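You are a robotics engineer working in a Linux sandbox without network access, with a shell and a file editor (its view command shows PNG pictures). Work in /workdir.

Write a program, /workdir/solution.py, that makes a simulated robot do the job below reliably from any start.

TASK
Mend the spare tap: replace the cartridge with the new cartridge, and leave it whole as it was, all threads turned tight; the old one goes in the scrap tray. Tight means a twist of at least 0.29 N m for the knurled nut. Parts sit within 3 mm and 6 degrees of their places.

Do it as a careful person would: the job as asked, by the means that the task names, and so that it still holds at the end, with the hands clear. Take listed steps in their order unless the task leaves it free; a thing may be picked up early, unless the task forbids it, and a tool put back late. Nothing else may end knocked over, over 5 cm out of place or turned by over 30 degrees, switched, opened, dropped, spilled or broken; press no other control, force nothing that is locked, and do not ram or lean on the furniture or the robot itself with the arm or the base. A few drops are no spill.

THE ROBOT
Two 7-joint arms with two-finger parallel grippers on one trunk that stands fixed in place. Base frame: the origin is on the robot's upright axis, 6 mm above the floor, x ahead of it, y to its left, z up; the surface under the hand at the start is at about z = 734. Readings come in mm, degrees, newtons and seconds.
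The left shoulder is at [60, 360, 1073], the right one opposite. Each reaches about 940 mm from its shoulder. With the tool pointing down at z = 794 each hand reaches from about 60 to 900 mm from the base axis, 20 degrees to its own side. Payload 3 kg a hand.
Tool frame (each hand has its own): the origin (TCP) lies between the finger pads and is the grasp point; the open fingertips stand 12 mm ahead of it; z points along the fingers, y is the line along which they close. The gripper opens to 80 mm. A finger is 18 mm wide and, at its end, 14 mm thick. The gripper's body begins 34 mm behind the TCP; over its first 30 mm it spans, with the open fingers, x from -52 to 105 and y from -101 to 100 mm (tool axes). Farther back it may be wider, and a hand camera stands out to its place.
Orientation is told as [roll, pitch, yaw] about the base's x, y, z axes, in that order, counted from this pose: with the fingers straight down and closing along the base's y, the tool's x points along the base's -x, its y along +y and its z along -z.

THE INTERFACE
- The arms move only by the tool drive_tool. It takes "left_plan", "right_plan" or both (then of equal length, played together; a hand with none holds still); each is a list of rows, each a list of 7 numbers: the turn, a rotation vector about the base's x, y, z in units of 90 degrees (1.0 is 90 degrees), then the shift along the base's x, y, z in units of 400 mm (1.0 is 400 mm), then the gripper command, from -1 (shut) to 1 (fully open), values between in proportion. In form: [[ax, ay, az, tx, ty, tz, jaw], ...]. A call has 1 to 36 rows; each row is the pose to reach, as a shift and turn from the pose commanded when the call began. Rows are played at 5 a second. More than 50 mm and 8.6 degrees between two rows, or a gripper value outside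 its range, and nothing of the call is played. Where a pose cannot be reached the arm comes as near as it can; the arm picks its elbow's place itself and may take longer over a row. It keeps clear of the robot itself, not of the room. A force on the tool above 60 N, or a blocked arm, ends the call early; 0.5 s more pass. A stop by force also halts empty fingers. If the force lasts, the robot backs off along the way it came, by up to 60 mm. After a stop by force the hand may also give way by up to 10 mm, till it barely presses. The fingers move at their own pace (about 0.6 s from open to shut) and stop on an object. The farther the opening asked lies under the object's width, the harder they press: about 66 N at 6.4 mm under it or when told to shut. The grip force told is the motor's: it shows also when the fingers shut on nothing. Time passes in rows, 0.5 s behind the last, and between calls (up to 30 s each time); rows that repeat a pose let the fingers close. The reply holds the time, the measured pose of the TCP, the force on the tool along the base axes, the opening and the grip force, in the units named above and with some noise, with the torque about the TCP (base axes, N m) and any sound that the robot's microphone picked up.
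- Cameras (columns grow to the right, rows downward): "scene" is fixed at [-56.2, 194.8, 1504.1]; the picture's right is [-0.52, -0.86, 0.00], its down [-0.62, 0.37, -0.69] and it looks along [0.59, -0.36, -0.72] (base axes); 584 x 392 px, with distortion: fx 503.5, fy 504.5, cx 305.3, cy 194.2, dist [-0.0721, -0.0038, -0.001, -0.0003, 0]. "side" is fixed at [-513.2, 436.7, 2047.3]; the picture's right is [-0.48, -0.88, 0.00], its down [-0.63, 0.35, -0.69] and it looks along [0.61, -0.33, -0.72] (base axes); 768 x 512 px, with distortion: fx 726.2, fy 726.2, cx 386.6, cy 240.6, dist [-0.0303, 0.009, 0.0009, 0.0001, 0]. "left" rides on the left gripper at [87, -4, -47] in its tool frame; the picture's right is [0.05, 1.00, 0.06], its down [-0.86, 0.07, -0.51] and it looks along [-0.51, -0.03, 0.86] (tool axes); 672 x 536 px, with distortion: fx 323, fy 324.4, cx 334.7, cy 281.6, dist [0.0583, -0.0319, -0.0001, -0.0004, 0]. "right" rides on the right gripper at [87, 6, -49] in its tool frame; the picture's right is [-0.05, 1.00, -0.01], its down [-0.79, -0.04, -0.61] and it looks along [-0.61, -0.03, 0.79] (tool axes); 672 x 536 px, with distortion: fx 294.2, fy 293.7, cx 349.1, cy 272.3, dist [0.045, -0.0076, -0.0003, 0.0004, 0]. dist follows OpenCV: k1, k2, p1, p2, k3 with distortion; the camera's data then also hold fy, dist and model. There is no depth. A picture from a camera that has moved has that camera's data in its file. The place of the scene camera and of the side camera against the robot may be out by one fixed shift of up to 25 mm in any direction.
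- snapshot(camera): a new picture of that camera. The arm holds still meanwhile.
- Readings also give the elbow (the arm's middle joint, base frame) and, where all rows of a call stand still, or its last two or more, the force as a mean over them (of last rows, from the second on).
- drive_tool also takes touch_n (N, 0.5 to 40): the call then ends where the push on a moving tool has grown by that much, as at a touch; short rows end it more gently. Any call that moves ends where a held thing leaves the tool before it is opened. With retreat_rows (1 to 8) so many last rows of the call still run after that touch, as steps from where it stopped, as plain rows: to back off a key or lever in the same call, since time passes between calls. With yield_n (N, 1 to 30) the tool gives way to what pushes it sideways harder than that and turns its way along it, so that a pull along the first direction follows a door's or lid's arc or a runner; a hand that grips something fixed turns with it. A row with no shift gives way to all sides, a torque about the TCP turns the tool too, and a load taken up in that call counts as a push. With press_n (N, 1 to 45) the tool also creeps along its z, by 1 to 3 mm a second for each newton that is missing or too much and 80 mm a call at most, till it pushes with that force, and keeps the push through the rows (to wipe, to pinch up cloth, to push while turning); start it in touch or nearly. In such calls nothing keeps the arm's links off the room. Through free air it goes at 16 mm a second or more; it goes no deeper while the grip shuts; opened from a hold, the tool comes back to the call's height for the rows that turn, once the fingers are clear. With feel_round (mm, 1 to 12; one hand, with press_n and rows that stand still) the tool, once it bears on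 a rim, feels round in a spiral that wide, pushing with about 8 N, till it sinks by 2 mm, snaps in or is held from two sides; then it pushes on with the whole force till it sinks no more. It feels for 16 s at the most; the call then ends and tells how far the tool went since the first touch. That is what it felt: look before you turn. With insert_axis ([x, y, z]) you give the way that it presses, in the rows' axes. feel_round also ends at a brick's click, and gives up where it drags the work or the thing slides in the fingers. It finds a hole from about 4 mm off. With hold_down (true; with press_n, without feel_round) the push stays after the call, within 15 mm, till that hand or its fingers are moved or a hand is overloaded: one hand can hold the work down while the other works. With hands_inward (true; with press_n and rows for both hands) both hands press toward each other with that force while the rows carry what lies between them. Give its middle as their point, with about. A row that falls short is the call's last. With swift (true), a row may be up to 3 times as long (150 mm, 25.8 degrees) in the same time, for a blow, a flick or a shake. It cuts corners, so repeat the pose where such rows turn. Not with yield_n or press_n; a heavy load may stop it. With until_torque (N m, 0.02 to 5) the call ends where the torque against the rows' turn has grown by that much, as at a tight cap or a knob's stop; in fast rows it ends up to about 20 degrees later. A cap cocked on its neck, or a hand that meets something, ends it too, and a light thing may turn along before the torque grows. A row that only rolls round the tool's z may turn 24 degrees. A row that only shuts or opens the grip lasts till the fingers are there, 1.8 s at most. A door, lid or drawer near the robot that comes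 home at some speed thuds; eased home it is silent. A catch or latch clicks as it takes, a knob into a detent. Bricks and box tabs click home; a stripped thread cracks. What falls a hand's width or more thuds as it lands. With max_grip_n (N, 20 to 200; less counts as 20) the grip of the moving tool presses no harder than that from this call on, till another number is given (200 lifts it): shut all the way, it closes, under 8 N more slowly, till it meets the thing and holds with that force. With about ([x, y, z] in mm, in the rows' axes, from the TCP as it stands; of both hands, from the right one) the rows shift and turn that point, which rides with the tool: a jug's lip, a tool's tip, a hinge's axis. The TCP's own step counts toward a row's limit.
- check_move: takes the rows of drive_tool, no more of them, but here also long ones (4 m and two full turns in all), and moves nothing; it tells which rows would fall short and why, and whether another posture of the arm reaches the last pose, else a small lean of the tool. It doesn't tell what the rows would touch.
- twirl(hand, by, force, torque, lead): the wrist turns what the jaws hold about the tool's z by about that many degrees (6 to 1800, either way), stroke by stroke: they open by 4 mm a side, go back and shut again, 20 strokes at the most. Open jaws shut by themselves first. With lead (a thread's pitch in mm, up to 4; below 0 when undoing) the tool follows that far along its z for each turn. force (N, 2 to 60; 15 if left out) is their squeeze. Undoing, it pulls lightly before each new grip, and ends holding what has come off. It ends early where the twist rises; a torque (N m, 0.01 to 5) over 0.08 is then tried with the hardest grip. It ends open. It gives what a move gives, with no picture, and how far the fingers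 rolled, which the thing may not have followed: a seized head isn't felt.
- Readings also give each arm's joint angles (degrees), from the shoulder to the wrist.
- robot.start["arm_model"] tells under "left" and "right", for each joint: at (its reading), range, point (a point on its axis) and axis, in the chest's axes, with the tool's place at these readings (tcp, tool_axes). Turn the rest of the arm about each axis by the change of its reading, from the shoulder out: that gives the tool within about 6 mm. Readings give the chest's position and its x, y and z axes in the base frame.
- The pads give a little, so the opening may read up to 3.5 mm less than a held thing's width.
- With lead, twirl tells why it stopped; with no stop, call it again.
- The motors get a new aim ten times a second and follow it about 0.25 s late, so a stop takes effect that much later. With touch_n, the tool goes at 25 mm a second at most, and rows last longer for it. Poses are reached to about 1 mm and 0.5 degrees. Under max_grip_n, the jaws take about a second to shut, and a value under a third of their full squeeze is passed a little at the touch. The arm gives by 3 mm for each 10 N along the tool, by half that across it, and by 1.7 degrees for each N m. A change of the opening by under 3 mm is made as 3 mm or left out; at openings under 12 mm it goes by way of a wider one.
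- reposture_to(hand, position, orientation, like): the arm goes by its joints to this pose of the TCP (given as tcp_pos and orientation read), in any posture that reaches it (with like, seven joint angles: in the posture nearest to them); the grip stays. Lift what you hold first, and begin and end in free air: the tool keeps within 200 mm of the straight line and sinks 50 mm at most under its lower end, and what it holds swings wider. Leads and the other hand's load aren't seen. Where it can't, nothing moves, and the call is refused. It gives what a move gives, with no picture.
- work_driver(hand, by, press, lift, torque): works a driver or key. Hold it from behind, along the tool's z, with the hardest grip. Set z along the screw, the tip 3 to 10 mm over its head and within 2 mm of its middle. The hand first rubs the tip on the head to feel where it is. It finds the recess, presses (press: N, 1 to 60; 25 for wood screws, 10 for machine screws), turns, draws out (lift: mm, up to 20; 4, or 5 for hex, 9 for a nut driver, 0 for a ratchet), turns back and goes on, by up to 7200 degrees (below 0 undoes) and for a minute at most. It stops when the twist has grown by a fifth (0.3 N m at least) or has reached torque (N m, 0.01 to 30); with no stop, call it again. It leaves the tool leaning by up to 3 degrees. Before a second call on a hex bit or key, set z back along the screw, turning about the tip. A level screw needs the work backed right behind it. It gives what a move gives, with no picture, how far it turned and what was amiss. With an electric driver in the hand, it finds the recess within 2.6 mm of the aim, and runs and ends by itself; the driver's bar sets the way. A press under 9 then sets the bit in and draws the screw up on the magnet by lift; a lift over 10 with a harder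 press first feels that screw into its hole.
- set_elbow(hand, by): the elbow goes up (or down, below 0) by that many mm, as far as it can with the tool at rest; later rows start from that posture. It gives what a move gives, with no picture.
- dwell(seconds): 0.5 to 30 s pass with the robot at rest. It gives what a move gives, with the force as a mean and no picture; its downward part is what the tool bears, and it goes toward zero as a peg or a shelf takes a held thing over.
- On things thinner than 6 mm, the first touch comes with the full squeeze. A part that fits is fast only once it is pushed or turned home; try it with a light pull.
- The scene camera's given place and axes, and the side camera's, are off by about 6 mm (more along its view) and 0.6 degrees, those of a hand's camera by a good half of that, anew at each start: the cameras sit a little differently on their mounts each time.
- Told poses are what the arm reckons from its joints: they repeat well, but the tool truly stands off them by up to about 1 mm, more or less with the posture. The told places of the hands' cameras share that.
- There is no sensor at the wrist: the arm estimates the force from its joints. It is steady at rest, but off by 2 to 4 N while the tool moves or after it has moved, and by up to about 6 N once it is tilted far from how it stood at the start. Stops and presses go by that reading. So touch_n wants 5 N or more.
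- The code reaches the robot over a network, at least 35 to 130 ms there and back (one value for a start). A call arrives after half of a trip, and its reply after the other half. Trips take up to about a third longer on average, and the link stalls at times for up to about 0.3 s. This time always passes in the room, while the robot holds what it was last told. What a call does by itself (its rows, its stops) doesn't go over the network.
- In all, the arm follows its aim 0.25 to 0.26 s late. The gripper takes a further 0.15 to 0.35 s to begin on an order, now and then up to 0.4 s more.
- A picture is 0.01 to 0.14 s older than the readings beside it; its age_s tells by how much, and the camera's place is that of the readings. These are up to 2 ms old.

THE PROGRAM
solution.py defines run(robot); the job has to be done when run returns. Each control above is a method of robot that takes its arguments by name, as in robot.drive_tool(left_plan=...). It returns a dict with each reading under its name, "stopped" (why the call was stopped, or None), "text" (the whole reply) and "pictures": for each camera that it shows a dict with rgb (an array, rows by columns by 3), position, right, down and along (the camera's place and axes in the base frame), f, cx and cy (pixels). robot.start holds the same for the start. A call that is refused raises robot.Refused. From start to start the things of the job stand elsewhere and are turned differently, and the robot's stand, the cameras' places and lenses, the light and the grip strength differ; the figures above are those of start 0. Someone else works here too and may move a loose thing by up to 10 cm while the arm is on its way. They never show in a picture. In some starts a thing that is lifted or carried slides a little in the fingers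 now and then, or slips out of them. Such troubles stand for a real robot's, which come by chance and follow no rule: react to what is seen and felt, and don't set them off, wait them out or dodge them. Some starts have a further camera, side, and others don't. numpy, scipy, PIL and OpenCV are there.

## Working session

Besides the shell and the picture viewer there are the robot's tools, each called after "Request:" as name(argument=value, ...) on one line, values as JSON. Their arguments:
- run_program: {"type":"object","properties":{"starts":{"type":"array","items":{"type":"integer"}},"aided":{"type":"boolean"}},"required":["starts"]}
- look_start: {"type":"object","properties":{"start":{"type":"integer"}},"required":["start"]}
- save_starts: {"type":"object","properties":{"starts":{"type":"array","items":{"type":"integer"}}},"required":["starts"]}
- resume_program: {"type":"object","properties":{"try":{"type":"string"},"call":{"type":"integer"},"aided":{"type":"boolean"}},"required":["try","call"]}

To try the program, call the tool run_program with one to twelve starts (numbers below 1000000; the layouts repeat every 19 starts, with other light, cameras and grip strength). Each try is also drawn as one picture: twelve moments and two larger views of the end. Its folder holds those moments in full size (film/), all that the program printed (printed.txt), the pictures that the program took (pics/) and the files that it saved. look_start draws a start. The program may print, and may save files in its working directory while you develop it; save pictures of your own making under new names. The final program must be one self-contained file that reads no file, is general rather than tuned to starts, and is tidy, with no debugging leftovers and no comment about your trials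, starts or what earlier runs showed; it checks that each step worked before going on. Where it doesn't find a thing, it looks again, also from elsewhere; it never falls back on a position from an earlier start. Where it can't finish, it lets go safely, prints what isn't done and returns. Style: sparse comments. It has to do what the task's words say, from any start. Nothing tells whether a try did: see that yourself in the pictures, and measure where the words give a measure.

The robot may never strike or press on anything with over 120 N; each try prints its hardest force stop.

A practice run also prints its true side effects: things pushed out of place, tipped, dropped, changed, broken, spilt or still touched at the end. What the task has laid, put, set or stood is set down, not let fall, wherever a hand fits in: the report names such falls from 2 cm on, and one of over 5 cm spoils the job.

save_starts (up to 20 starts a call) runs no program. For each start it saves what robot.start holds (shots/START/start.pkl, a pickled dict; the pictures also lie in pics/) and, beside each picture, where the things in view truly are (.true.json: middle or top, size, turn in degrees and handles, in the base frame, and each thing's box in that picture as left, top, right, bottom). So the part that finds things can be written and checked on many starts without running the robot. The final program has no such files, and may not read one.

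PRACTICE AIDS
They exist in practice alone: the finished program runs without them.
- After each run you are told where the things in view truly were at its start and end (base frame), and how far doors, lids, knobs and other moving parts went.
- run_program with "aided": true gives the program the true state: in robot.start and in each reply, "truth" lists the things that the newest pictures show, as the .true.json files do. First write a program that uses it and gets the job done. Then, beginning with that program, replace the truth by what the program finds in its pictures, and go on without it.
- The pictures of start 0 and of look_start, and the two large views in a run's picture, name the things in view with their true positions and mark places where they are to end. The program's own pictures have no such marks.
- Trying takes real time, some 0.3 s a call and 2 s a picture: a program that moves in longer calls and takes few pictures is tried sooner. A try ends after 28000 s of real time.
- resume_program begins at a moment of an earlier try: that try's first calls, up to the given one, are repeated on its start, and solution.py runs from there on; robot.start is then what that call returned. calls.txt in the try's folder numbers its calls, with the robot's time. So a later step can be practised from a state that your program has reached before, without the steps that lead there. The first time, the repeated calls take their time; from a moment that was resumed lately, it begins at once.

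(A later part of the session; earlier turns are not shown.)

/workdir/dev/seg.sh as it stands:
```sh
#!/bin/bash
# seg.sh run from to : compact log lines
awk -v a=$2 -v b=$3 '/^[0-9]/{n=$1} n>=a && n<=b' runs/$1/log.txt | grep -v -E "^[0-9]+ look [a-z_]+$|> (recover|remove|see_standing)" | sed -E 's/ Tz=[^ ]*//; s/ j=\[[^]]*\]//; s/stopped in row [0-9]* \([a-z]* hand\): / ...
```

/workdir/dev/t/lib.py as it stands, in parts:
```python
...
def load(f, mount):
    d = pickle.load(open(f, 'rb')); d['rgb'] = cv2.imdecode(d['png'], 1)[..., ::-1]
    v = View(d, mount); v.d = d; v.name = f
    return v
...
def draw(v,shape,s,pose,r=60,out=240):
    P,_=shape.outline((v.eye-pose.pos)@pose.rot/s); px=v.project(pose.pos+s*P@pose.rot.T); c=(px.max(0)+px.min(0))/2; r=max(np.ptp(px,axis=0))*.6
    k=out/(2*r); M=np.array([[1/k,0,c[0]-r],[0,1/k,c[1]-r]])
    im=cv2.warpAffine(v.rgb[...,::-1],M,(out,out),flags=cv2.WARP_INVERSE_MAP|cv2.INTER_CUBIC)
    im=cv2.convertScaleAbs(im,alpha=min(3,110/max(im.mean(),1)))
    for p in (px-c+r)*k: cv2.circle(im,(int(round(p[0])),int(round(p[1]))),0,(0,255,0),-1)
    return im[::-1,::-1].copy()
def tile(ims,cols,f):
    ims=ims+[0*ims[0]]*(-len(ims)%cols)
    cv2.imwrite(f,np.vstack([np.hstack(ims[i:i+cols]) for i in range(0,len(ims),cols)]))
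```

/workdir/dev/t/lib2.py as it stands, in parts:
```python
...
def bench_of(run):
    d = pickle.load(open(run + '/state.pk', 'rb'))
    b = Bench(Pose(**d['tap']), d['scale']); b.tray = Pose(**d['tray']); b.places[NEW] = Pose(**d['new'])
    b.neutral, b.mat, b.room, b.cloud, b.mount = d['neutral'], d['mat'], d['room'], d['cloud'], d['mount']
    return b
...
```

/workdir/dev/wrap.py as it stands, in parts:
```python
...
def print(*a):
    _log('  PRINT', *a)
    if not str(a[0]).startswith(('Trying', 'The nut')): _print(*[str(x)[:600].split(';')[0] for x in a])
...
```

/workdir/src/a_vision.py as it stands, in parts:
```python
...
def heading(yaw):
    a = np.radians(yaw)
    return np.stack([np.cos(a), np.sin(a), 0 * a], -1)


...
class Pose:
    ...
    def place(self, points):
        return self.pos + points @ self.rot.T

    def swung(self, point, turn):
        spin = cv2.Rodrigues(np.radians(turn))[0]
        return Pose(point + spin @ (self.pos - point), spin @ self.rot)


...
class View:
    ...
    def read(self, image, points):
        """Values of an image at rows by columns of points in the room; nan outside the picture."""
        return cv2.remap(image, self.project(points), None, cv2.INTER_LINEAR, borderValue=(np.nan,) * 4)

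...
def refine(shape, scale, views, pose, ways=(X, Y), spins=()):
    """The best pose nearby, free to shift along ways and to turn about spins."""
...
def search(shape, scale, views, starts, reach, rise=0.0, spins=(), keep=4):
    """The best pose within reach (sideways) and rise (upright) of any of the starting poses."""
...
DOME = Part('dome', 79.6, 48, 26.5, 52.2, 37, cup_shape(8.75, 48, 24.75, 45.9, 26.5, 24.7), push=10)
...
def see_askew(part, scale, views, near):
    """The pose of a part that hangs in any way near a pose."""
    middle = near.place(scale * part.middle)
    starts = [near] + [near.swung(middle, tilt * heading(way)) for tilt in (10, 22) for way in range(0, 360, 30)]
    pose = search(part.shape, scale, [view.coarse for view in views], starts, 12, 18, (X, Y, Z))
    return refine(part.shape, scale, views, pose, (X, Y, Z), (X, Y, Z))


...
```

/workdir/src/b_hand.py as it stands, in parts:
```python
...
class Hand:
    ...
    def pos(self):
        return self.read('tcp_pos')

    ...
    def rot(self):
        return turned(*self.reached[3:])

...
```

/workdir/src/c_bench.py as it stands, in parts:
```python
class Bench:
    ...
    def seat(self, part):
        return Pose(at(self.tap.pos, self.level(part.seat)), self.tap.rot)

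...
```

```bash
cd /workdir && cat src/b_hand.py src/c_bench.py
```

```text
class Stuck(Exception):
    """The job can't go on."""


class Mishap(Exception):
    """A step went wrong and may be tried again after a fresh look."""


PLUMB = (0.0, 0.0)
FINGERTIPS = 11.9
HIGH = 1080.0  # clear of everything on the table
PLAY, TIGHT_PLAY = 22, 11  # by how much the jaws open wider than what they take


class Hand:
    """One arm, moved by absolute poses [x, y, z, yaw, pitch, roll]; the yaw isn't wrapped."""
    NEAREST, FARTHEST = 280.0, 775.0

    def __init__(self, robot, side):
        self.robot, self.side, self.reply = robot, side, robot.start
        self.sign = 1 if side == 'left' else -1
        self.shoulder = np.array([60.0, 360.0 * self.sign])
        self.mount = np.zeros(6)
        self.aim = np.zeros(6)
        self.aim = self.reached
        self.lean, self.jaw = PLUMB, min(self.opening, 80.0)
        self.sounds = ''

    def read(self, name):
        return np.array(self.reply[f'{self.side}_{name}'], float)

    @property
    def reached(self):
        roll, pitch, yaw = self.read('orientation')
        return np.r_[self.pos, self.aim[3] + wrap(yaw - self.aim[3]), pitch, roll]

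    @property
    def pos(self):
        return self.read('tcp_pos')

    @property
    def rot(self):
        return turned(*self.reached[3:])

    @property
    def yaw(self):
        return self.aim[3]

    @property
    def opening(self):
        return float(self.read('opening'))

    @property
    def push(self):
        return self.read('wrist_force')[2]

    @property
    def twist(self):
        return self.read('ft_torque')[2]

    def spare_reach(self, xy):
        return np.minimum(self.FARTHEST - apart(xy, self.shoulder), apart(xy, self.shoulder) - self.NEAREST)

    def within_reach(self, xy, spare=0.0):
        out = np.asarray(xy)[:2] - self.shoulder
        return self.shoulder + unit(out) * np.clip(np.linalg.norm(out), self.NEAREST + spare, self.FARTHEST - spare)

    def yaw_range(self, xy):
        middle = bearing(np.asarray(xy)[:2] - self.shoulder) - 47 * self.sign
        return middle - 145, middle + 145

    def nearest_yaw(self, xy, yaw):
        """The direction within the wrist's range at that place that comes nearest."""
        low, high = self.yaw_range(xy)
        return np.clip((low + high) / 2 + wrap(yaw - (low + high) / 2), low, high)

    def can_face(self, xy, yaw):
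        return abs(wrap(self.nearest_yaw(xy, yaw) - yaw)) < 0.1

    def plan(self, poses):
        spins = Rotation.from_euler('ZYX', poses[:, 3:], degrees=True) * Rotation.from_matrix(turned(*self.aim[3:]).T)
        rows = np.column_stack([spins.as_rotvec(degrees=True) / 90, (poses - self.aim)[:, :3] / 400,
                                np.full(len(poses), self.jaw / 40 - 1)])
        return {self.side + '_plan': rows.tolist()}

    def can_reach(self, tcp, yaw, lean):
        above = np.r_[tcp + 150 * Z, yaw]
        poses = np.vstack([np.linspace(self.aim, np.r_[above, PLUMB], 9)[1:], np.r_[above, lean], np.r_[tcp, yaw, lean]])
        return 'fall short' not in self.robot.check_move(**self.plan(poses))['text']

    def move(self, xy=None, z=None, yaw=None, lean=None, jaw=None, step=35.0, hold=0, wary=False, **options):
        """Goes there in a straight line; False if the robot stopped short. A wary move stops at a touch."""
        if wary:
            options['touch_n'] = 15
        self.lean = self.lean if lean is None else lean
        self.jaw = self.jaw if jaw is None else min(jaw, 80.0)
        goal = np.r_[(self.aim if xy is None else xy)[:2], self.aim[2] if z is None else z,
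                     self.yaw if yaw is None else yaw, self.lean]
        while True:
            way = goal - self.aim
            count = int(np.ceil(max(np.linalg.norm(way[:3]) / step, abs(way[3:]).sum() / 8, 1)))
            shares = np.minimum(np.arange(1, count + hold + 1) / count, 1)[:36]
            shares = shares[shares * abs(way[3:]).sum() < 170]
            self.reply = self.robot.drive_tool(**self.plan(self.aim + shares[:, None] * way), **options)
            text = self.reply['text']
            self.sounds += ''.join(line for line in text.splitlines() if 'heard' in line)
            if self.reply['stopped'] or 'out of reach' in text:
                self.aim = self.reached
                if 'left the tool' in text:
                    raise Mishap('it slipped out of the fingers')
                return False
            self.aim = self.aim + shares[-1] * way
            if shares[-1] == 1:
                return True

    def go(self, *pose, **options):
        if not self.move(*pose, **options):
            raise Mishap(f'the {self.side} arm was stopped on its way')

    def settle(self, tcp, yaw, **options):
        """Goes to a pose in free air and takes out what the arm falls short by."""
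        for _ in range(3):
            self.go(tcp, tcp[2], yaw, hold=1, wary=True, **options)
            miss = abs(self.reached - self.aim)
            if miss[:2].max() < 0.45 and miss[2] < 1 and miss[3:].max() < 0.45:
                break
            self.aim = self.reached

    def back_off(self, by, **options):
        goal = self.aim[:3] + by * turned(*self.aim[3:])[:, 2]
        return self.move(goal, goal[2], **options)

    def rise(self, height):
        """Goes up to a height at least, upright and with the arm in its usual posture."""
        wary = self.lean != PLUMB
        if self.aim[2] < height - 1:
            self.move(z=height, step=25, wary=wary)
        for _ in range(2):
            self.unwind()
            there = self.aim[2] > height - 1 and abs(self.aim[4:]).max() < 1
            self.lean = PLUMB
            if there or self.move(z=max(self.aim[2], height), step=25, wary=wary):
                return
        raise Mishap(f'the {self.side} arm could not rise')

    def unwind(self):
        """Goes back to the usual posture if the elbow has crept aside or the wrist has turned over."""
        joints, way = self.read('joint angles'), bearing(self.pos[:2] - self.shoulder)
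        turned_over = abs(joints[4]) > 70 or joints[5] < 0
        if turned_over or abs(joints[2]) > 40:
            self.move(z=max(self.aim[2] + 60, HIGH * turned_over))
            yaw = self.nearest_yaw(self.pos, self.yaw)
            with suppress(self.robot.Refused):
                self.reply = self.robot.reposture_to(
                    hand=self.side, position=at(self.within_reach(self.pos), self.aim[2]).tolist(),
                    orientation=[0, 0, wrap(yaw)], like=[-self.sign * way, 0, 0, 125, 0, 55, self.sign * (yaw - way)])
                self.aim[3] = yaw
                self.aim = self.reached

    def look(self):
        return View(self.robot.snapshot(camera=self.side)['pictures'][self.side], self.mount)

    def stow(self):
        self.rise(HIGH)
        self.move((330, 540 * self.sign), 1150, 0, jaw=80, step=45)


def gripper_boxes(opening):
    """Lower and upper corners of pads, fingers, body, camera and wrist, with x the way the hand faces and z up."""
    spans = ((-9, 9, opening / 2 + 15, -12, 6), (-11, 11, opening / 2 + 27, 6, 34), (-22, 22, 103, 34, 60),
             (-33, 33, 103, 60, 100), (-105, 52, 21, 44, 56), (-116, 52, 21, 56, 100), (-65, 65, 103, 100, 300))
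    return np.array([((back, -half, low), (front, half, high)) for back, front, half, low, high in spans], np.float32)


def clearance(obstacles, tcps, rot, opening):
    """The least gap between some points and the gripper as it comes in along its fingers, for each place of the TCP."""
    x, y, z = (np.float32(obstacles @ axis) - np.float32(np.atleast_2d(tcps) @ axis)[:, None] for axis in rot.T)
    gaps = [reduce(np.maximum, (low[0] - x, x - high[0], abs(y) - high[1], low[2] - z, z - 300)).min(1)
            for low, high in gripper_boxes(opening)]
    return np.min(gaps, 0)


def gripper_bottom(ups, opening):
    """The height of the gripper's lowest corner over the TCP, for each vertical given in its axes."""
    return (gripper_boxes(opening) * np.reshape(ups, (-1, 1, 1, 3))).min(2).sum(2).min(1)


class Bench:
    """What is known of the table, and the choices that follow from it."""

    def __init__(self, tap, scale):
        self.tap, self.scale = tap, scale
        self.tray = self.neutral = self.mat = self.room = None
        self.cloud = np.zeros((0, 3))
        self.places = {}

    def level(self, height):
        return self.tap.pos[2] + height * self.scale

    def seat(self, part):
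        return Pose(at(self.tap.pos, self.level(part.seat)), self.tap.rot)

    def grip_height(self, part):
        return max(part.grip * self.scale, FINGERTIPS + 1.4, (STEM_TOP - part.seat) * self.scale - 30)

    def gape(self, width, play=PLAY):
        return min(width * self.scale + play, 80)

    def in_tray(self, point, half=42):
        return abs((point - self.tray.pos) @ self.tray.rot)[:2].max() < half

    def floors(self, spot):
        """The points under a spot on which a part may rest."""
        beyond = (abs((spot - self.tap.pos) @ self.tap.rot)[:2] / self.scale - (45, 59)).max()
        heights = [TRAY_FLOOR * self.in_tray(spot)] + [PLATE_TOP] * int(beyond < 30 or self.in_tray(spot, 65))
        return [at(spot, self.level(height)) for height in heights]

    def stood(self, pose):
        floor = min(self.floors(pose.pos), key=lambda point: abs(point[2] - pose.pos[2]))
        return Pose(floor, turned(pose.yaw))

    def note_surroundings(self, views):
        cloud = np.unique(np.round(point_cloud(views) / 6) * 6, axis=0)
        cloud = cloud[cKDTree(cloud).query_ball_point(cloud, 30, return_length=True) >= 8]
        keep = (abs((cloud - self.tap.pos) @ self.tap.rot + 40 * X)[:, :2] - (115, 75)).max(1) > 0
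        keep &= (cloud[:, 2] > self.level(28)) & (apart(cloud, self.tap.pos) < 750)
        for pose, radius, height in ((self.tray, 80, 45), (self.places[NEW], 35, 100)):
            keep &= (apart(cloud, pose.pos) > radius) | (cloud[:, 2] > self.level(height))
        self.cloud = np.unique(np.round(cloud[keep] / 12) * 12, axis=0)

    def stack(self, but=None):
        """Points of the tap's body and of the parts that are on it."""
        points = [hoop(27, height) for height in (20, 40, 60, 80)] + [hoop(21, NECK_TOP)]
        points += [part.bulk + part.seat * Z for part in (HANDLE, DOME, NUT, *CARTRIDGES)
                   if part not in self.places and part is not but]
        return self.tap.place(self.scale * np.vstack(points))

    def loose(self, but=None):
        return [pose.place(self.scale * part.bulk) for part, pose in self.places.items() if part is not but]

    def credit(self, part, views, pose):
        """How far to believe a pose, going by the part's colour, the hole in its top and what else is in that place."""
        if part in CARTRIDGES:
            barrel = pose.place(self.scale * (part.middle + hoop(8, -8)))
            if (max(blueness(view, barrel, self.neutral) for view in views) > 0.25) != (part is NEW):
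                return 0.0
        if part in TOP_HOLES and pose.tilt < 30 and refine(TOP_HOLES[part], self.scale, views, pose).score < 0.3:
            return 0.5
        points = (pose.place(self.scale * part.bulk) - self.tap.pos) @ self.tap.rot / self.scale
        sunk = (points[:, 2] < PLATE_TOP * (abs(points[:, :2]) < (39, 54)).all(1) - 5).any()
        taken = any(apart(place.place(self.scale * other.middle), pose.place(self.scale * part.middle)) < 22
                    for other, place in self.places.items() if other is not part)
        return 0.5 if sunk or taken else 1.0

    def spout(self):
        return self.tap.place(self.scale * SPOUT)

    def obstacles(self, but=None):
        plate = self.tap.place(self.scale * lattice(spread(45, 11), spread(60, 12), [PLATE_TOP]))
        things = [plate, self.spout(), self.stack(but), self.cloud]
        if self.tray:
            rim = lattice(spread(48, 12), spread(48, 12), [TRAY_TOP])
            things.append(self.tray.place(rim[abs(rim[:, :2]).max(1) > 40]))
            if OLD not in self.places and but is not OLD:
                things.append(self.tray.place(OLD.bulk + TRAY_FLOOR * Z))
        return np.vstack(things + self.loose(but))

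    def base(self, part, hold, rot):
        """From the TCP to the point that would rest on a table under the middle of a held part."""
        return at(rot @ hold.place(self.scale * part.middle), (hold.place(self.scale * part.bulk) @ rot[2]).min())

    def tray_spots(self, hand):
        """Points of the tray's floor, each with a merit."""
        spots = self.tray.place(lattice(spread(15, 5), spread(15, 5), [TRAY_FLOOR]))
        spots = spots[hand.spare_reach(spots) > -5]
        return spots, 20 * np.minimum(hand.spare_reach(spots), 5) - 3 * apart(spots, self.tray.pos)

    def mat_spots(self, hands, part, shun=None):
        """Bare points of the mat that the hands reach, each with a merit."""
        reach = np.min([hand.spare_reach(self.mat) for hand in hands], 0)
        merit = 0.5 * np.minimum(self.room, 50) + np.minimum(reach, 90) - apart(self.mat, self.tap.pos)
        if shun:
            merit += 5 * np.minimum(apart(self.mat, shun.pos), 170)
        usable = (self.room > part.radius * self.scale + 6) & (reach > 10)
        return self.mat[usable], merit[usable]

    def best_spots(self, spots, merit, hands, part, hold, lean, gape):
        """Spots and yaws with room for a held part and the open hand, the best first."""
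        obstacles = self.obstacles(part)
        near, choices = cKDTree(obstacles[obstacles[:, 2] < self.level(100), :2]), []
        for yaw in np.linspace(*hands[0].yaw_range(self.tap.pos), 21)[2:-2] if len(spots) else ():
            rot = turned(yaw, *lean)
            tcps = spots - self.base(part, hold, rot)
            margin = near.query((tcps[:, None] + hold.place(self.scale * part.bulk[::2]) @ rot.T)[..., :2])[0].min(1)
            gap = np.minimum(margin - 3, clearance(obstacles, tcps, rot, gape))
            gap = np.minimum(gap, near.query(spots[:, :2])[0] - part.radius * self.scale - 3)
            axis = rot @ hold.rot[:, 2]
            later = turned(bearing(axis), 50) if axis[2] < 0.5 else turned(yaw)
            later_gap = np.minimum(clearance(obstacles, tcps, later, gape), hands[-1].spare_reach(tcps + 200 * later[:, 2]))
            worth = (merit + 40 * np.minimum(gap, 12) + 10 * np.minimum(later_gap, 12) + 2 * np.minimum(margin, 25)
                     - 0.1 * abs(yaw - hands[0].yaw))
            if gap[worth.argmax()] > 1:
                choices.append((worth.max(), spots[worth.argmax()], yaw))
        return [choice[1:] for choice in sorted(choices, key=lambda choice: -choice[0])]

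    def grip_yaw(self, hand, part):
        """The yaw at which to take a standing part straight from above, or None."""
        pose = self.places[part]
        if pose.tilt > 6 or hand.spare_reach(pose.pos) < 0:
            return None
        if part in CARTRIDGES:
            turns = [(quarter + off, 4 * abs(off) + 200 * (not hand.can_face(self.tap.pos, self.tap.yaw + quarter)))
                     for quarter in (0, 90, -90, 180) for off in spread(24, 12)]
        else:
            turns = [(turn, abs(turn) * (part is HANDLE)) for turn in spread(45 if part is HANDLE else 180, 15)]
            turns += [(180 + turn, 60 + abs(turn)) for turn in spread(45, 15)]
        obstacles, choices = self.obstacles(part), []
        for turn, cost in turns:
            yaw = hand.nearest_yaw(pose.pos, pose.yaw + turn)
            gap = clearance(obstacles, pose.pos + self.grip_height(part) * Z, turned(yaw), self.gape(part.width))[0]
            fits = part is not HANDLE or hand.can_face(self.tap.pos, self.tap.yaw + turn)
            if gap > 1 and fits and hand.can_face(pose.pos, pose.yaw + turn):
                choices.append((25 * min(gap, 8) - cost - 0.1 * abs(wrap(turn)), yaw))
        return max(choices)[1] if choices else None

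    def leaning_grasps(self, part, least_room):
        """Grasps across a part as it lies, with their width and the lean that best stands it up; the best first."""
        pose = self.places[part]
        obstacles = np.vstack([self.obstacles(part)] + [pose.place(self.scale * LEVER)] * (part is HANDLE))
        obstacles = obstacles[np.argsort(apart(obstacles, pose.pos))[:900]]
        body, floor = pose.place(self.scale * part.bulk), self.floors(pose.pos)[0][2]
        leans = lattice(spread(60, 4), spread(32, 4))[:, :2]
        ups = np.array([turned(0, *lean)[2] for lean in leans])
        bottoms = {width: gripper_bottom(ups, self.gape(width)) for _, width in part.girths}
        sides = heading(np.array([80, -80]) if part is HANDLE else spread(180, 10))

        def options(rot, gain):
            for (height, width), back in product(part.girths, (0, 4, 8)):
                tcp, gape = pose.place(self.scale * height * Z) + back * rot[:, 2], self.gape(width, TIGHT_PLAY)
                gap = tcp[2] + gripper_bottom(rot[2], gape)[0] - floor
                tcp[2] += max(1.3 - gap, 0)
                held = (body - tcp) @ rot
                later = bottoms[width] - (held @ ups.T).min(0)
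                worth = np.where(later > 0.5, gain + 6 * np.minimum(later, 4), -np.inf)
                under_palm = (held[:, 2] - 10 * (abs(held[:, 0]) > 25)).max() < 31
                if back - gap < min(0.3 * width, 8.5) and np.isfinite(worth.max()) and under_palm:
                    room = clearance(obstacles, tcp, rot, gape)[0]
                    ease = 8 * min(gap, 3) + (6 * min(room, 7) if room > 1 else 100 * room - 600)
                    if room > least_room:
                        yield (worth.max() + ease - 0.3 * back ** 2 + 0.5 * width,
                               Pose(tcp, rot), width, tuple(leans[worth.argmax()]))

        choices = []
        for turn, tip in product(spread(180, 15)[1:], spread(180, 5)[1:]):
            rot = pose.rot @ turned(turn, tip)
            if rot[2, 2] > 0.38:
                inner = ups @ rot.T @ pose.rot
                standing, lying = angle_of(inner[:, 2]), angle_of((inner @ sides.T).max(1))
                gain = np.where(standing < part.safe_tilt, 300 - 4 * standing, np.where(lying < 20, -3 * lying, -np.inf))
                gain -= 0.3 * abs(leans).sum(1) + 0.3 * angle_of(rot[2, 2]) + 40 * abs(rot[2, 1])
                choices += sorted(options(rot, gain), key=lambda option: -option[0])[:1]
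        return [choice[1:] for choice in sorted(choices, key=lambda choice: -choice[0])]
```

```bash
cd /workdir && dev/seg.sh 030_start74 70 100 200; echo; dev/seg.sh 030_start75 70 92 200; ls runs/030_start74 | grep -v pkl; ls runs/030_start74/pics | head -50
```

```text
 > measure_hold = True dome<[-1.6,0.1,-38.3] y-0.1 s0.46>
 > take_off dome <[575.6,-39.7,829.1] y-1.5 s0.20> = 
72 l park p=[575.4,-39.9,948.8] o=[0.0,0.0,-1.4] F=[-0.8,-0.3,0.5] w=55.4 g=58
73 l park p=[583.6,-30.6,948.5] o=[0.0,-0.1,-1.0] F=[-1.0,-0.9,-1.1] w=55.4 g=58 dome:[583,-30,932] y-1 t0
 ** DROP dome park [6.3,9.2,164.6]
74 l park p=[583.6,-30.4,948.6] o=[-0.4,-0.3,-1.0] F=[-1.2,-1.2,-0.9] w=55.4 g=58 dome:[584,-30,933] y-1 t0
75 l park p=[606.2,-6.7,949.1] o=[-0.4,-0.3,0.0] F=[-2.0,-0.6,-2.2] w=69.5 g=0 dome:[587,-27,883] y2 t34 old:[574,-39,855] y-2 t0
76 l park p=[606.1,-7.0,948.9] o=[0.0,-0.1,0.0] F=[-2.2,-0.1,-2.9] w=0.0 g=29
 !! park Mishap('DROP')
 PRINT Trying to take off the dome: DROP.
77 l recover p=[606.1,-7.0,948.9] o=[0.0,-0.1,0.0] F=[-2.2,-0.1,-2.9] w=15.0 g=0
78 l recover p=[605.7,-7.0,989.3] o=[0.1,-0.1,0.0] F=[-1.8,1.5,-0.5] w=15.0 g=0
79 l on_tap p=[576.0,-39.6,942.0] o=[0.0,-0.2,-1.2] F=[-1.2,2.2,-0.8] w=15.0 g=0
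80 l on_tap p=[576.6,-40.0,930.1] o=[-0.2,-0.5,-1.2] F=[-1.7,2.2,1.8] w=15.0 g=0 TOUCH dome:[588,-27,882] y3 t35 old:[574,-39,855] y-2 t1
 !! on_tap dome Mishap('the left arm was stopped on its way')
 PRINT Trying to take off the dome: the left arm was stopped on its way.
81 l recover p=[576.3,-39.9,929.2] o=[0.1,0.1,-1.2] F=[-1.5,2.4,0.6] w=30.0 g=0 dome:[587,-26,882] y4 t35 old:[574,-38,855] y-1 t1
82 l recover p=[576.5,-39.4,969.9] o=[0.0,0.1,-1.2] F=[-0.7,0.5,-1.3] w=30.0 g=0
83 l on_tap p=[577.0,-39.7,928.9] o=[0.1,-0.3,-1.1] F=[-0.8,1.0,1.1] w=30.0 g=1 TOUCH dome:[587,-26,882] y3 t35
 !! on_tap dome Mishap('the left arm was stopped on its way')
 PRINT Trying to take off the dome: the left arm was stopped on its way.
84 l recover p=[577.0,-39.7,928.0] o=[-0.1,0.2,-1.1] F=[-0.9,0.6,-0.9] w=45.0 g=0
85 l recover p=[577.0,-39.5,968.4] o=[-0.1,0.2,-1.2] F=[0.6,1.1,-2.7] w=45.0 g=0
86 l on_tap p=[576.3,-39.8,927.0] o=[0.0,0.3,-1.6] F=[-0.6,2.1,1.1] w=45.0 g=0 TOUCH
 !! on_tap dome Mishap('the left arm was stopped on its way')
 PRINT Trying to take off the dome: the left arm was stopped on its way.
87 l recover p=[576.0,-39.8,925.9] o=[0.2,-0.2,-1.6] F=[-0.1,1.5,-1.4] w=60.0 g=0
88 l recover p=[576.1,-39.6,966.7] o=[0.2,-0.2,-1.6] F=[-0.4,1.4,-2.4] w=60.0 g=0
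89 l on_tap p=[576.4,-39.7,922.6] o=[0.4,-0.3,-1.5] F=[-2.6,2.7,4.3] w=60.1 g=1 dome:[587,-25,882] y3 t35
91 l on_tap p=[575.5,-39.6,940.4] o=[0.1,-0.3,-1.6] F=[-0.9,2.2,-2.0] w=60.0 g=0 dome:[587,-26,882] y2 t35
92 l on_tap p=[575.9,-39.4,941.2] o=[-0.1,-0.1,-51.5] F=[-1.1,2.2,1.0] w=60.0 g=0
93 l on_tap p=[575.5,-39.5,920.0] o=[-0.1,-0.1,-51.2] F=[-1.4,1.8,0.3] w=60.0 g=0
95 l on_tap p=[575.4,-39.7,941.4] o=[-0.1,-0.1,-51.2] F=[-0.9,2.2,-1.8] w=60.0 g=0
96 l on_tap p=[575.6,-39.6,941.3] o=[0.0,-0.3,38.7] F=[-1.1,2.0,-0.4] w=60.0 g=0
97 l on_tap p=[576.1,-39.5,919.5] o=[0.0,-0.3,38.5] F=[-0.3,1.5,0.5] w=60.0 g=0
 > on_tap dome = 
99 l overview p=[575.7,-39.7,1045.0] o=[0.0,-0.3,38.5] F=[0.9,0.0,-0.6] w=60.0 g=0
100 l overview p=[575.5,-39.8,1044.8] o=[0.0,-0.3,38.5] F=[0.8,0.2,-0.5] w=80.0 g=0

71 l park p=[431.5,105.9,918.5] o=[0.2,0.2,6.8] F=[-2.3,-0.5,-2.6] w=49.1 g=40
72 l park p=[443.3,101.3,918.5] o=[0.2,0.2,8.4] F=[-1.9,1.3,-1.9] w=49.1 g=40 dome:[443,101,906] y8 t0
 ** DROP dome park [11.6,-4.7,148.0]
73 l park p=[443.3,101.3,918.5] o=[-0.2,-0.1,8.3] F=[-2.3,0.7,-1.5] w=49.1 g=40
74 l park p=[470.1,91.6,918.9] o=[-0.4,0.3,11.5] F=[-3.6,1.2,-1.4] w=63.0 g=0 dome:[445,100,858] y3 t34
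75 l park p=[470.0,91.5,918.8] o=[0.3,0.1,11.9] F=[-1.7,-0.1,-1.1] w=0.0 g=31
 !! park Mishap('DROP')
 PRINT Trying to take off the dome: DROP.
76 l recover p=[470.0,91.6,918.8] o=[0.3,0.1,11.9] F=[-1.7,0.0,-1.1] w=14.9 g=0
77 l recover p=[469.8,91.5,959.4] o=[0.2,0.0,11.9] F=[-0.5,0.6,-3.4] w=14.9 g=0
78 l on_tap p=[431.0,105.8,915.1] o=[0.2,0.0,7.2] F=[0.2,-0.6,0.3] w=14.9 g=0
79 l on_tap p=[431.6,105.0,900.6] o=[0.0,-0.1,7.2] F=[-1.6,0.5,2.7] w=14.9 g=0 TOUCH
 !! on_tap dome Mishap('the left arm was stopped on its way')
 PRINT Trying to take off the dome: the left arm was stopped on its way.
80 l recover p=[431.5,105.2,899.6] o=[0.0,-0.1,7.2] F=[-1.0,1.0,0.8] w=30.0 g=0 dome:[445,100,858] y3 t33
81 l recover p=[431.7,105.0,940.1] o=[0.0,-0.1,7.2] F=[-1.0,0.2,-2.3] w=30.0 g=0
82 l on_tap p=[431.9,105.2,898.3] o=[-0.3,-0.3,6.6] F=[-5.3,2.3,10.6] w=29.6 g=0 dome:[445,99,858] y3 t34
84 l on_tap p=[431.5,105.6,913.5] o=[0.0,-0.1,6.7] F=[-1.4,0.7,-1.7] w=30.0 g=0 dome:[444,100,858] y2 t33
85 l on_tap p=[431.8,106.3,914.2] o=[-0.1,-0.1,-43.3] F=[-2.6,0.5,-0.9] w=30.0 g=0
86 l on_tap p=[432.2,106.0,897.7] o=[0.1,-0.3,-43.0] F=[-2.2,1.8,8.4] w=30.0 g=0
88 l on_tap p=[432.2,105.9,913.7] o=[-0.1,-0.1,-43.1] F=[-2.7,-0.7,-2.0] w=30.0 g=0 dome:[444,99,858] y2 t33
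89 l on_tap p=[432.3,105.6,913.9] o=[-0.1,0.1,46.9] F=[-1.5,1.8,-0.4] w=30.0 g=0
90 l on_tap p=[431.9,105.1,896.6] o=[-0.4,0.2,46.6] F=[-2.3,1.9,6.4] w=30.0 g=0
 > on_tap dome = 
92 l overview p=[431.4,106.0,1035.7] o=[-0.1,0.2,46.7] F=[-1.7,-0.1,-3.0] w=30.0 g=0 dome:[444,100,858] y2 t32
calls.txt
film
film.png
log.txt
pics
printed.txt
solution.py
state.pk
000_left.json
000_left.png
000_right.json
000_right.png
000_scene.json
000_scene.png
000_side.json
000_side.png
003_left.json
003_left.png
006_left.json
006_left.png
008_left.json
008_left.png
010_left.json
010_left.png
013_left.json
013_left.png
015_left.json
015_left.png
018_left.json
018_left.png
020_left.json
020_left.png
023_left.json
023_left.png
025_left.json
025_left.png
028_left.json
028_left.png
039_left.json
039_left.png
041_left.json
041_left.png
044_left.json
044_left.png
046_left.json
046_left.png
053_left.json
053_left.png
062_left.json
062_left.png
068_left.json
068_left.png
072_left.json
072_left.png
078_left.json
078_left.png
087_left.json
087_left.png
```

```bash
cd /workdir && ls runs/030_start74/pics | grep png | sed -n 26,34p; ls runs/030_start75/pics | grep png | sed -n 22,32p; cat dev/t/askew.py; cat dev/t/lib2.py; cat dev/drops.py; cat dev/wrap.py
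```

```text
110_left.png
115_left.png
119_left.png
124_left.png
126_left.png
128_left.png
131_left.png
133_left.png
135_left.png
068_left.png
072_left.png
078_left.png
087_left.png
103_left.png
107_left.png
112_left.png
117_left.png
119_left.png
121_left.png
124_left.png
exec(open('/workdir/dev/t/lib2.py').read())
for run in sorted(glob.glob('runs/02*_start*')):
    try: b = bench_of(run)
    except Exception: continue
    lines = open(run + '/log.txt').read().split('\n'); cur = []
    for l in lines:
        m = re.match(r'(\d+) look on_tap', l)
        if m: cur.append(int(m[1]))
        if l.startswith('  > on_tap'):
            if len(cur) >= 2:
                name = l.split()[2]; vs = [load(f'{run}/{n:03d}_on_tap.pkl', b.mount) for n in cur]
                out = []
                for k, part in PARTS.items():
                    if k == 'new': continue
                    st = b.seat(part); st.pos[2] += 10
                    p = see_askew(part, b.scale, vs, st); out.append(f'{k}:{p.score:.2f}/t{p.tilt:.0f}')
                print(run[5:], cur, name, l.split('=')[1][:50].strip()[-14:], *out, flush=True)
            cur = []
import sys, glob, pickle, re, time
exec(''.join(open(f).read() for f in sorted(glob.glob('/workdir/src/[a-z]_*.py'))))
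_s = open('/workdir/dev/t/lib.py').read(); exec(_s[_s.index('def load'):])
def bench_of(run):
    d = pickle.load(open(run + '/state.pk', 'rb'))
    b = Bench(Pose(**d['tap']), d['scale']); b.tray = Pose(**d['tray']); b.places[NEW] = Pose(**d['new'])
    b.neutral, b.mat, b.room, b.cloud, b.mount = d['neutral'], d['mat'], d['room'], d['cloud'], d['mount']
    return b
class FakeRobot:
    start = {f'{s}_{k}': v for s in ('left', 'right') for k, v in dict(tcp_pos=[500, 0, 900], orientation=[0, 0, 0], opening=80).items()}
PARTS = dict(handle=HANDLE, dome=DOME, nut=NUT, ring=RING, old=OLD, new=NEW)

# ---- dev only: lets parts fall in mid-carry, to practise the recovery
def _install_drops(parts, rate):
    rng = np.random.default_rng(int(sum(_R[0].start['left_tcp_pos']) * 10 + _R[0].start['pictures']['left']['f'] * 10) + _SEED)
    todo = {p: rng.choice(['park', 'put_on']) for p in parts if rng.random() < rate}
    if OLD in todo: todo[OLD] = 'park'
    if NEW in todo: todo[NEW] = 'put_on'
    fly = Job.fly
    def _fly(self, xy, yaw, z=None, lean=PLUMB, jaw=None):
        caller = _sys._getframe(1).f_code.co_name
        if self.held and todo.get(self.held) == caller and lean == PLUMB:
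            del todo[self.held]
            h = self.hand
            goal = np.r_[at(xy, h.aim[2]), yaw, lean]
            top = self.safe_height(np.linspace(h.aim, goal, 12))
            u, w = rng.random(), rng.random()
            if w < 0.35 and caller == 'put_on':
                h.go(z=h.aim[2] + u * (top - h.aim[2]), step=25); rest = dict(z=h.aim[2] + 30)
            elif w < 0.35:
                h.go(xy, top, yaw, step=22); h.go(z=top + u * (z + 30 - top), step=22); rest = dict(z=h.aim[2] - 10)
            else:
                u = 0.8 * u
                h.go(z=top, step=25)
                a, b = (h.aim + k * (goal - h.aim) for k in (u * 0.9, u * 0.9 + 0.25))
                h.go(a[:2], top, a[3], step=22); rest = dict(xy=b[:2], yaw=b[3])
            _log('  ** DROP', self.held.name, caller, _fmt(self.foot - self.bench.tap.pos))
            h.move(lean=(rng.normal(0, _TIP), rng.normal(0, _TIP / 2)))
            h.move(jaw=h.opening + 14, step=8, hold=1, **rest)
            h.move(jaw=0, lean=PLUMB, hold=6)
            raise Mishap('DROP')
        return fly(self, xy, yaw, z, lean, jaw)
    Job.fly = _fly
_plain = _run
def _run(robot):
    _install_drops(_PARTS, _RATE)
    _plain(robot)


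# ---- dev instrumentation (not part of the final program)
import pickle as _pk, sys as _sys, traceback as _tb, time as _time
_NAMES = {'mixer handle': 'handle', 'cover dome': 'dome', 'knurled nut': 'nut', 'thrust ring': 'ring', 'cartridge': 'old', 'new cartridge': 'new', 'scrap tray': 'tray', 'spare tap leaflet': 'leaflet'}
def _log(*a):
    with open('log.txt', 'a') as f: f.write(' '.join(str(x) for x in a) + '\n')
def _fmt(x):
    if isinstance(x, Pose):
        tilt = np.degrees(np.arccos(np.clip(x.rot[2, 2], -1, 1)))
        return f"<{np.round(x.pos, 1).tolist()} y{wrap(x.yaw):.1f}" + (f" t{tilt:.0f}" if tilt > 1.5 else '') + f" s{x.score:.2f}>"
    if isinstance(x, Part): return x.name
    if isinstance(x, Hand): return x.side
    if isinstance(x, np.ndarray): return str(np.round(x, 1).tolist()) if x.size < 7 else f'arr{x.shape}'
    if isinstance(x, (float, np.floating)): return f'{x:.2f}'
    if isinstance(x, (list, tuple)): return '[' + ' '.join(_fmt(y) for y in x[:4]) + ']'
    if isinstance(x, (View, Shape, Job)): return ''
    return '' if callable(x) else str(x)[:40]
def _where():
    out, f = [], _sys._getframe(2)
    while f:
        if isinstance(f.f_locals.get('self'), Job) and not f.f_code.co_name.startswith(('_', '<')): out.append(f.f_code.co_name)
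        f = f.f_back
    out = [n for n in out if n not in ('fly', 'look_at', 'look_round')]
    return out[0] if out else '-'
class _Robot:
    def __init__(s, robot):
        s.r, s.start, s.Refused, s.n, s.truth, s.last = robot, robot.start, robot.Refused, 0, {}, robot.start
        s.note(robot.start)
    def note(s, r):
        ch = []
        for t in r.get('truth') or []:
            n = _NAMES.get(t['name'])
            if n:
                o = s.truth.get(n)
                if o is None or (o['centre'], o['yaw'], o['tilt']) != (t['centre'], t['yaw'], t['tilt']):
                    ch.append(f"{n}:{[int(v) for v in t['centre']]} y{wrap(t['yaw'] + 90):.0f} t{t['tilt']}")
                s.truth[n] = t
        return ch
    def __getattr__(s, name):
        def call(**kw):
            s.n += 1
            l = getattr(s.r, name)(**kw)
            if name == 'check_move': return l
            s.last = l
            extra = [x.replace('the force on the tool changed by as much as was asked', 'TOUCH').split('; the comm')[0][:110] for x in l['text'].split('\n') if not x.startswith(('time', 'left_', 'right_', 'chest', 'left joints', 'right joints'))]
            for h in ('left', 'right'):
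                if h + '_plan' in kw or kw.get('hand') == h:
                    _log(f"{s.n} {h[0]} {_where()} t={l['time']} p={l[h+'_tcp_pos']} o={l[h+'_orientation']} F={l[h+'_wrist_force']} Tz={l[h+'_ft_torque'][2]} j={[round(a) for a in l[h+'_joint angles']]} w={l[h+'_opening']} g={l[h+'_grasp_force']:.0f}".replace(', ', ','), *extra, *s.note(l))
            return l
        return call
    def snapshot(s, camera):
        s.n += 1
        r = s.r.snapshot(camera=camera)
        w = _where()
        _log(s.n, 'look', w, *s.note(r))
        q = dict(r['pictures'][camera]); rgb = q.pop('rgb')
        q.update(truth=dict(s.truth), tcp=s.last.get(camera + '_tcp_pos'), ori=s.last.get(camera + '_orientation'), side=camera, png=cv2.imencode('.png', np.ascontiguousarray(rgb[..., ::-1]))[1])
        _pk.dump(q, open(f'{s.n:03d}_{w}.pkl', 'wb'))
        return r
def _trace(owner, name):
    fn = owner[name] if isinstance(owner, dict) else getattr(owner, name)
    def traced(*a, **k):
        try: r = fn(*a, **k)
        except Exception as e:
            if not getattr(e, 'told', 0):
                e.told = 1; _log('  !!', name, *map(_fmt, a), repr(e))
            raise
        j = a[0] if a and isinstance(a[0], Job) else None
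        more = ''
        if name == 'measure_hold': more = _fmt(j.held) + _fmt(j.hold)
        b = j and j.bench
        if name == 'find_tap' and r: more = f'{_fmt(b.tap)} scale {b.scale:.3f} mount {np.round(j.hand.mount, 2)}'
        if name == 'on_tap' and r: more = f'dz {r.pos[2] - b.level(a[1].seat):.1f}'
        if name == 'map_table':
            _pk.dump({k: (dict(pos=v.pos, rot=v.rot) if isinstance(v, Pose) else v) for k, v in dict(tap=b.tap, tray=b.tray, new=b.places.get(NEW), scale=b.scale, mount=j.hand.mount, neutral=b.neutral, mat=b.mat, room=b.room, cloud=b.cloud).items()}, open('state.pk', 'wb'))
        _log('  >', name, *map(_fmt, a), '=', _fmt(r) if r is not None else '', more)
        return r
    if isinstance(owner, dict): owner[name] = traced
    else: setattr(owner, name, traced)
for _n in _TRACE_JOB:
    if hasattr(Job, _n): _trace(Job, _n)
for _n in _TRACE_TOP:
    if _n in globals(): _trace(globals(), _n)
_print = print
def print(*a):
    _log('  PRINT', *a)
    if not str(a[0]).startswith(('Trying', 'The nut')): _print(*[str(x)[:600].split(';')[0] for x in a])
_run, _R = run, []
def run(robot):
    _R.append(_Robot(robot))
    try: _run(_R[0])
    except Exception:
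        print(_tb.format_exc()[-500:])
    print('calls', _R[0].n, 't', _R[0].last['time'], 'cpu', round(_time.process_time()))
```

```bash
cd /workdir && sed -n '/def load/,$p' dev/t/lib.py; cat > dev/t/ask2.py <<'EOF'
exec(open('/workdir/dev/t/lib2.py').read())
ims=[]
for run, ns in (('runs/030_start74',(90,94,98)),('runs/030_start75',(83,87,91))):
    b = bench_of(run)
    vs = [load(f'{run}/{n:03d}_on_tap.pkl', b.mount) for n in ns]
    st = b.seat(DOME); st.pos[2] += 10
    t=time.time()
    p = see_askew(DOME, b.scale, vs, st)
    print(run, p.pos - b.seat(DOME).pos, p.tilt, p.score, time.time()-t)
    st.pos[2] += 18
    middle = st.place(b.scale * DOME.middle)
    starts = [st.swung(middle, tilt * heading(way)) for tilt in (34,) for way in range(0, 360, 30)]
    pose = search(DOME.shape, b.scale, [view.coarse for view in vs], starts, 22, 18, (X, Y, Z))
    p = refine(DOME.shape, b.scale, vs, pose, (X, Y, Z), (X, Y, Z))
    print(run, p.pos - b.seat(DOME).pos, p.place(DOME.middle), p.rot[:,2], p.tilt, p.score, time.time()-t)
    ims += [draw(v, [(DOME.shape, b.scale, p)]) for v in vs]
tile(ims, 3, '/workdir/my/m.png')
EOF
python3 dev/t/ask2.py
```

```text
def load(f, mount):
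    d = pickle.load(open(f, 'rb')); d['rgb'] = cv2.imdecode(d['png'], 1)[..., ::-1]
    v = View(d, mount); v.d = d; v.name = f
    return v
NAMES={'handle':'mixer handle','dome':'cover dome','nut':'knurled nut','ring':'thrust ring','new':'new cartridge','old':'cartridge'}
def true(v,name,s):
    t=v.d['truth'][NAMES[name]]; off={'handle':33,'new':1.5,'old':1.5}.get(name,0)*s
    return Pose(at(t['centre'],t['foot_top_z'][0])+off*heading(t['yaw']+90),turned(t['yaw']+90))
def draw(v,shape,s,pose,r=60,out=240):
    P,_=shape.outline((v.eye-pose.pos)@pose.rot/s); px=v.project(pose.pos+s*P@pose.rot.T); c=(px.max(0)+px.min(0))/2; r=max(np.ptp(px,axis=0))*.6
    k=out/(2*r); M=np.array([[1/k,0,c[0]-r],[0,1/k,c[1]-r]])
    im=cv2.warpAffine(v.rgb[...,::-1],M,(out,out),flags=cv2.WARP_INVERSE_MAP|cv2.INTER_CUBIC)
    im=cv2.convertScaleAbs(im,alpha=min(3,110/max(im.mean(),1)))
    for p in (px-c+r)*k: cv2.circle(im,(int(round(p[0])),int(round(p[1]))),0,(0,255,0),-1)
    return im[::-1,::-1].copy()
def tile(ims,cols,f):
    ims=ims+[0*ims[0]]*(-len(ims)%cols)
    cv2.imwrite(f,np.vstack([np.hstack(ims[i:i+cols]) for i in range(0,len(ims),cols)]))
runs/030_start74 [ 3.42471834 -1.16503738  1.72462199] 8.875861884005706 0.17776694893836975 2.653620719909668
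runs/030_start74 [ 1.1891462   3.23802629 35.69003321] [585.53692271 -26.32686715 884.20603423] [0.36245562 0.42116882 0.8314101 ] 33.75613705752163 0.34015482664108276 7.479535341262817Traceback (most recent call last):
  File "/workdir/dev/t/ask2.py", line 16, in <module>
    ims += [draw(v, [(DOME.shape, b.scale, p)]) for v in vs]
            ~~~~^^^^^^^^^^^^^^^^^^^^^^^^^^^^^^^
TypeError: draw() missing 2 required positional arguments: 's' and 'pose'
```

```bash
cd /workdir && grep -n "inspect\b" runs/030_start66/log.txt | grep ">" | tail -32 | cut -c1-150; cat dev/t/show.py
```

```text
1232:  > inspect  handle [636.0, -115.1, 759.7] = <[703.5, -127.5, 759.7] y86.0 t90 s0.26> 
1254:  > inspect  handle [610.9, 53.9, 751.2] = <[589.0, 2.0, 738.2] y-92.7 s0.19> 
1265:  > inspect  handle [532.9, 131.9, 751.2] = <[575.9, 47.5, 778.6] y-151.7 t87 s0.22> 
1274:  > inspect  handle [478.9, 164.9, 751.2] = <[473.7, 162.8, 759.7] y73.3 t90 s0.18> 
1283:  > inspect  handle [562.9, -39.1, 751.2] = <[590.9, -104.0, 763.4] y-173.2 t90 s0.22> 
1304:  > inspect  handle [616.9, 50.9, 751.2] = <[625.6, 39.5, 779.3] y2.3 t90 s0.23> 
1313:  > inspect  handle [532.9, 140.9, 751.2] = <[555.6, 188.9, 759.7] y73.9 t90 s0.18> 
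1322:  > inspect  handle [472.9, 164.9, 751.2] = <[473.5, 162.1, 759.7] y72.4 t90 s0.18> 
1331:  > inspect  handle [610.9, -72.1, 751.2] = <[637.0, -101.0, 759.7] y84.9 t90 s0.28> 
1358:  > inspect  handle [635.8, -114.6, 759.7] = <[655.7, -105.2, 759.7] y-92.7 t90 s0.25> 
1380:  > inspect  handle [532.9, 134.9, 751.2] = <[548.7, 186.9, 759.7] y72.6 t90 s0.17> 
1389:  > inspect  handle [607.9, 53.9, 751.2] = <[588.9, 0.5, 738.2] y-92.7 s0.20> 
1398:  > inspect  handle [523.9, -45.1, 751.2] = <[509.2, -17.6, 763.4] y176.5 t90 s0.25> 
1407:  > inspect  handle [475.9, 164.9, 751.2] = <[472.6, 163.0, 759.7] y73.1 t90 s0.17> 
1416:  > inspect  handle [616.9, -114.1, 751.2] = <[617.0, -143.0, 759.7] y95.1 t90 s0.22> 
1437:  > inspect  handle [616.9, 50.9, 751.2] = <[592.5, 0.5, 738.2] y-87.8 s0.21> 
1446:  > inspect  handle [517.9, -48.1, 751.2] = <[551.1, -11.5, 759.7] y12.0 t90 s0.25> 
1455:  > inspect  handle [475.9, 164.9, 751.2] = <[549.7, 186.4, 759.7] y70.7 t90 s0.20> 
1464:  > inspect  handle [532.9, 140.9, 751.2] = <[548.4, 187.2, 759.7] y72.6 t90 s0.19> 
1473:  > inspect  handle [523.9, -102.1, 751.2] = <[518.1, -114.7, 763.4] y-77.8 t90 s0.28> 
1501:  > inspect  handle [521.0, -128.2, 763.4] = <[607.2, -131.3, 759.7] y-93.3 t90 s0.28> 
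1528:  > inspect  handle [606.4, -145.0, 759.7] = <[573.8, -130.6, 759.7] y95.9 t90 s0.25> 
1548:  > inspect  handle [532.9, 131.9, 751.2] = <[542.1, 150.3, 780.8] y49.2 t90 s0.25> 
1557:  > inspect  handle [610.9, 59.9, 751.2] = <[582.4, 38.0, 775.6] y171.2 t91 s0.27> 
1566:  > inspect  handle [526.9, -42.1, 751.2] = <[598.8, -12.5, 763.4] y-83.5 t90 s0.26> 
1575:  > inspect  handle [478.9, 164.9, 751.2] = <[547.8, 193.1, 759.7] y77.0 t90 s0.18> 
1586:  > inspect  handle [625.9, -36.1, 751.2] = <[614.0, -5.2, 759.7] y-174.5 t90 s0.27> 
1605:  > inspect  handle [613.9, 50.9, 751.2] = <[581.0, 117.3, 776.5] y175.0 t91 s0.25> 
1614:  > inspect  handle [472.9, 164.9, 751.2] = <[473.7, 162.4, 759.7] y72.3 t90 s0.17> 
1623:  > inspect  handle [532.9, 140.9, 751.2] = <[557.0, 188.2, 759.7] y71.6 t90 s0.19> 
1634:  > inspect  handle [520.9, -45.1, 751.2] = <[597.5, -12.6, 763.4] y-83.1 t90 s0.27> 
1643:  > inspect  handle [640.9, -105.1, 751.2] = <[556.6, -164.5, 759.7] y93.1 t90 s0.25> 
"""show.py run:n ... : see_part on that inspect, drawn"""
exec(open('/workdir/dev/t/near.py').read().split("if __name__")[0])
ims=[]
for a in sys.argv[1:]:
    r,n=a.split(':'); run=f'runs/{r[:3]}_start{r[4:]}'; b=bench_of(run)
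    k,spot,fs=[t for t in triples(run,b) if int(t[2][-1].split('/')[-1].split('_')[0])==int(n)][0]
    vs=[View(load(f,b.mount).picture,b.mount,[b.spout()]) for f in fs]
    p=see_part(PARTS[k],b.scale,vs,b.floors(spot), partial(b.credit,PARTS[k],vs)); print(a,k,p.pos.round(),np.round(angles(p.rot)[1]),round(p.score,2),[round(agreement(PARTS[k].shape,b.scale,[v],p.pos,p.rot)[0],2) for v in vs])
    ims+=[draw(v,PARTS[k].shape,b.scale,p,out=190) for v in vs]
tile(ims,6,'my/m.png')
```

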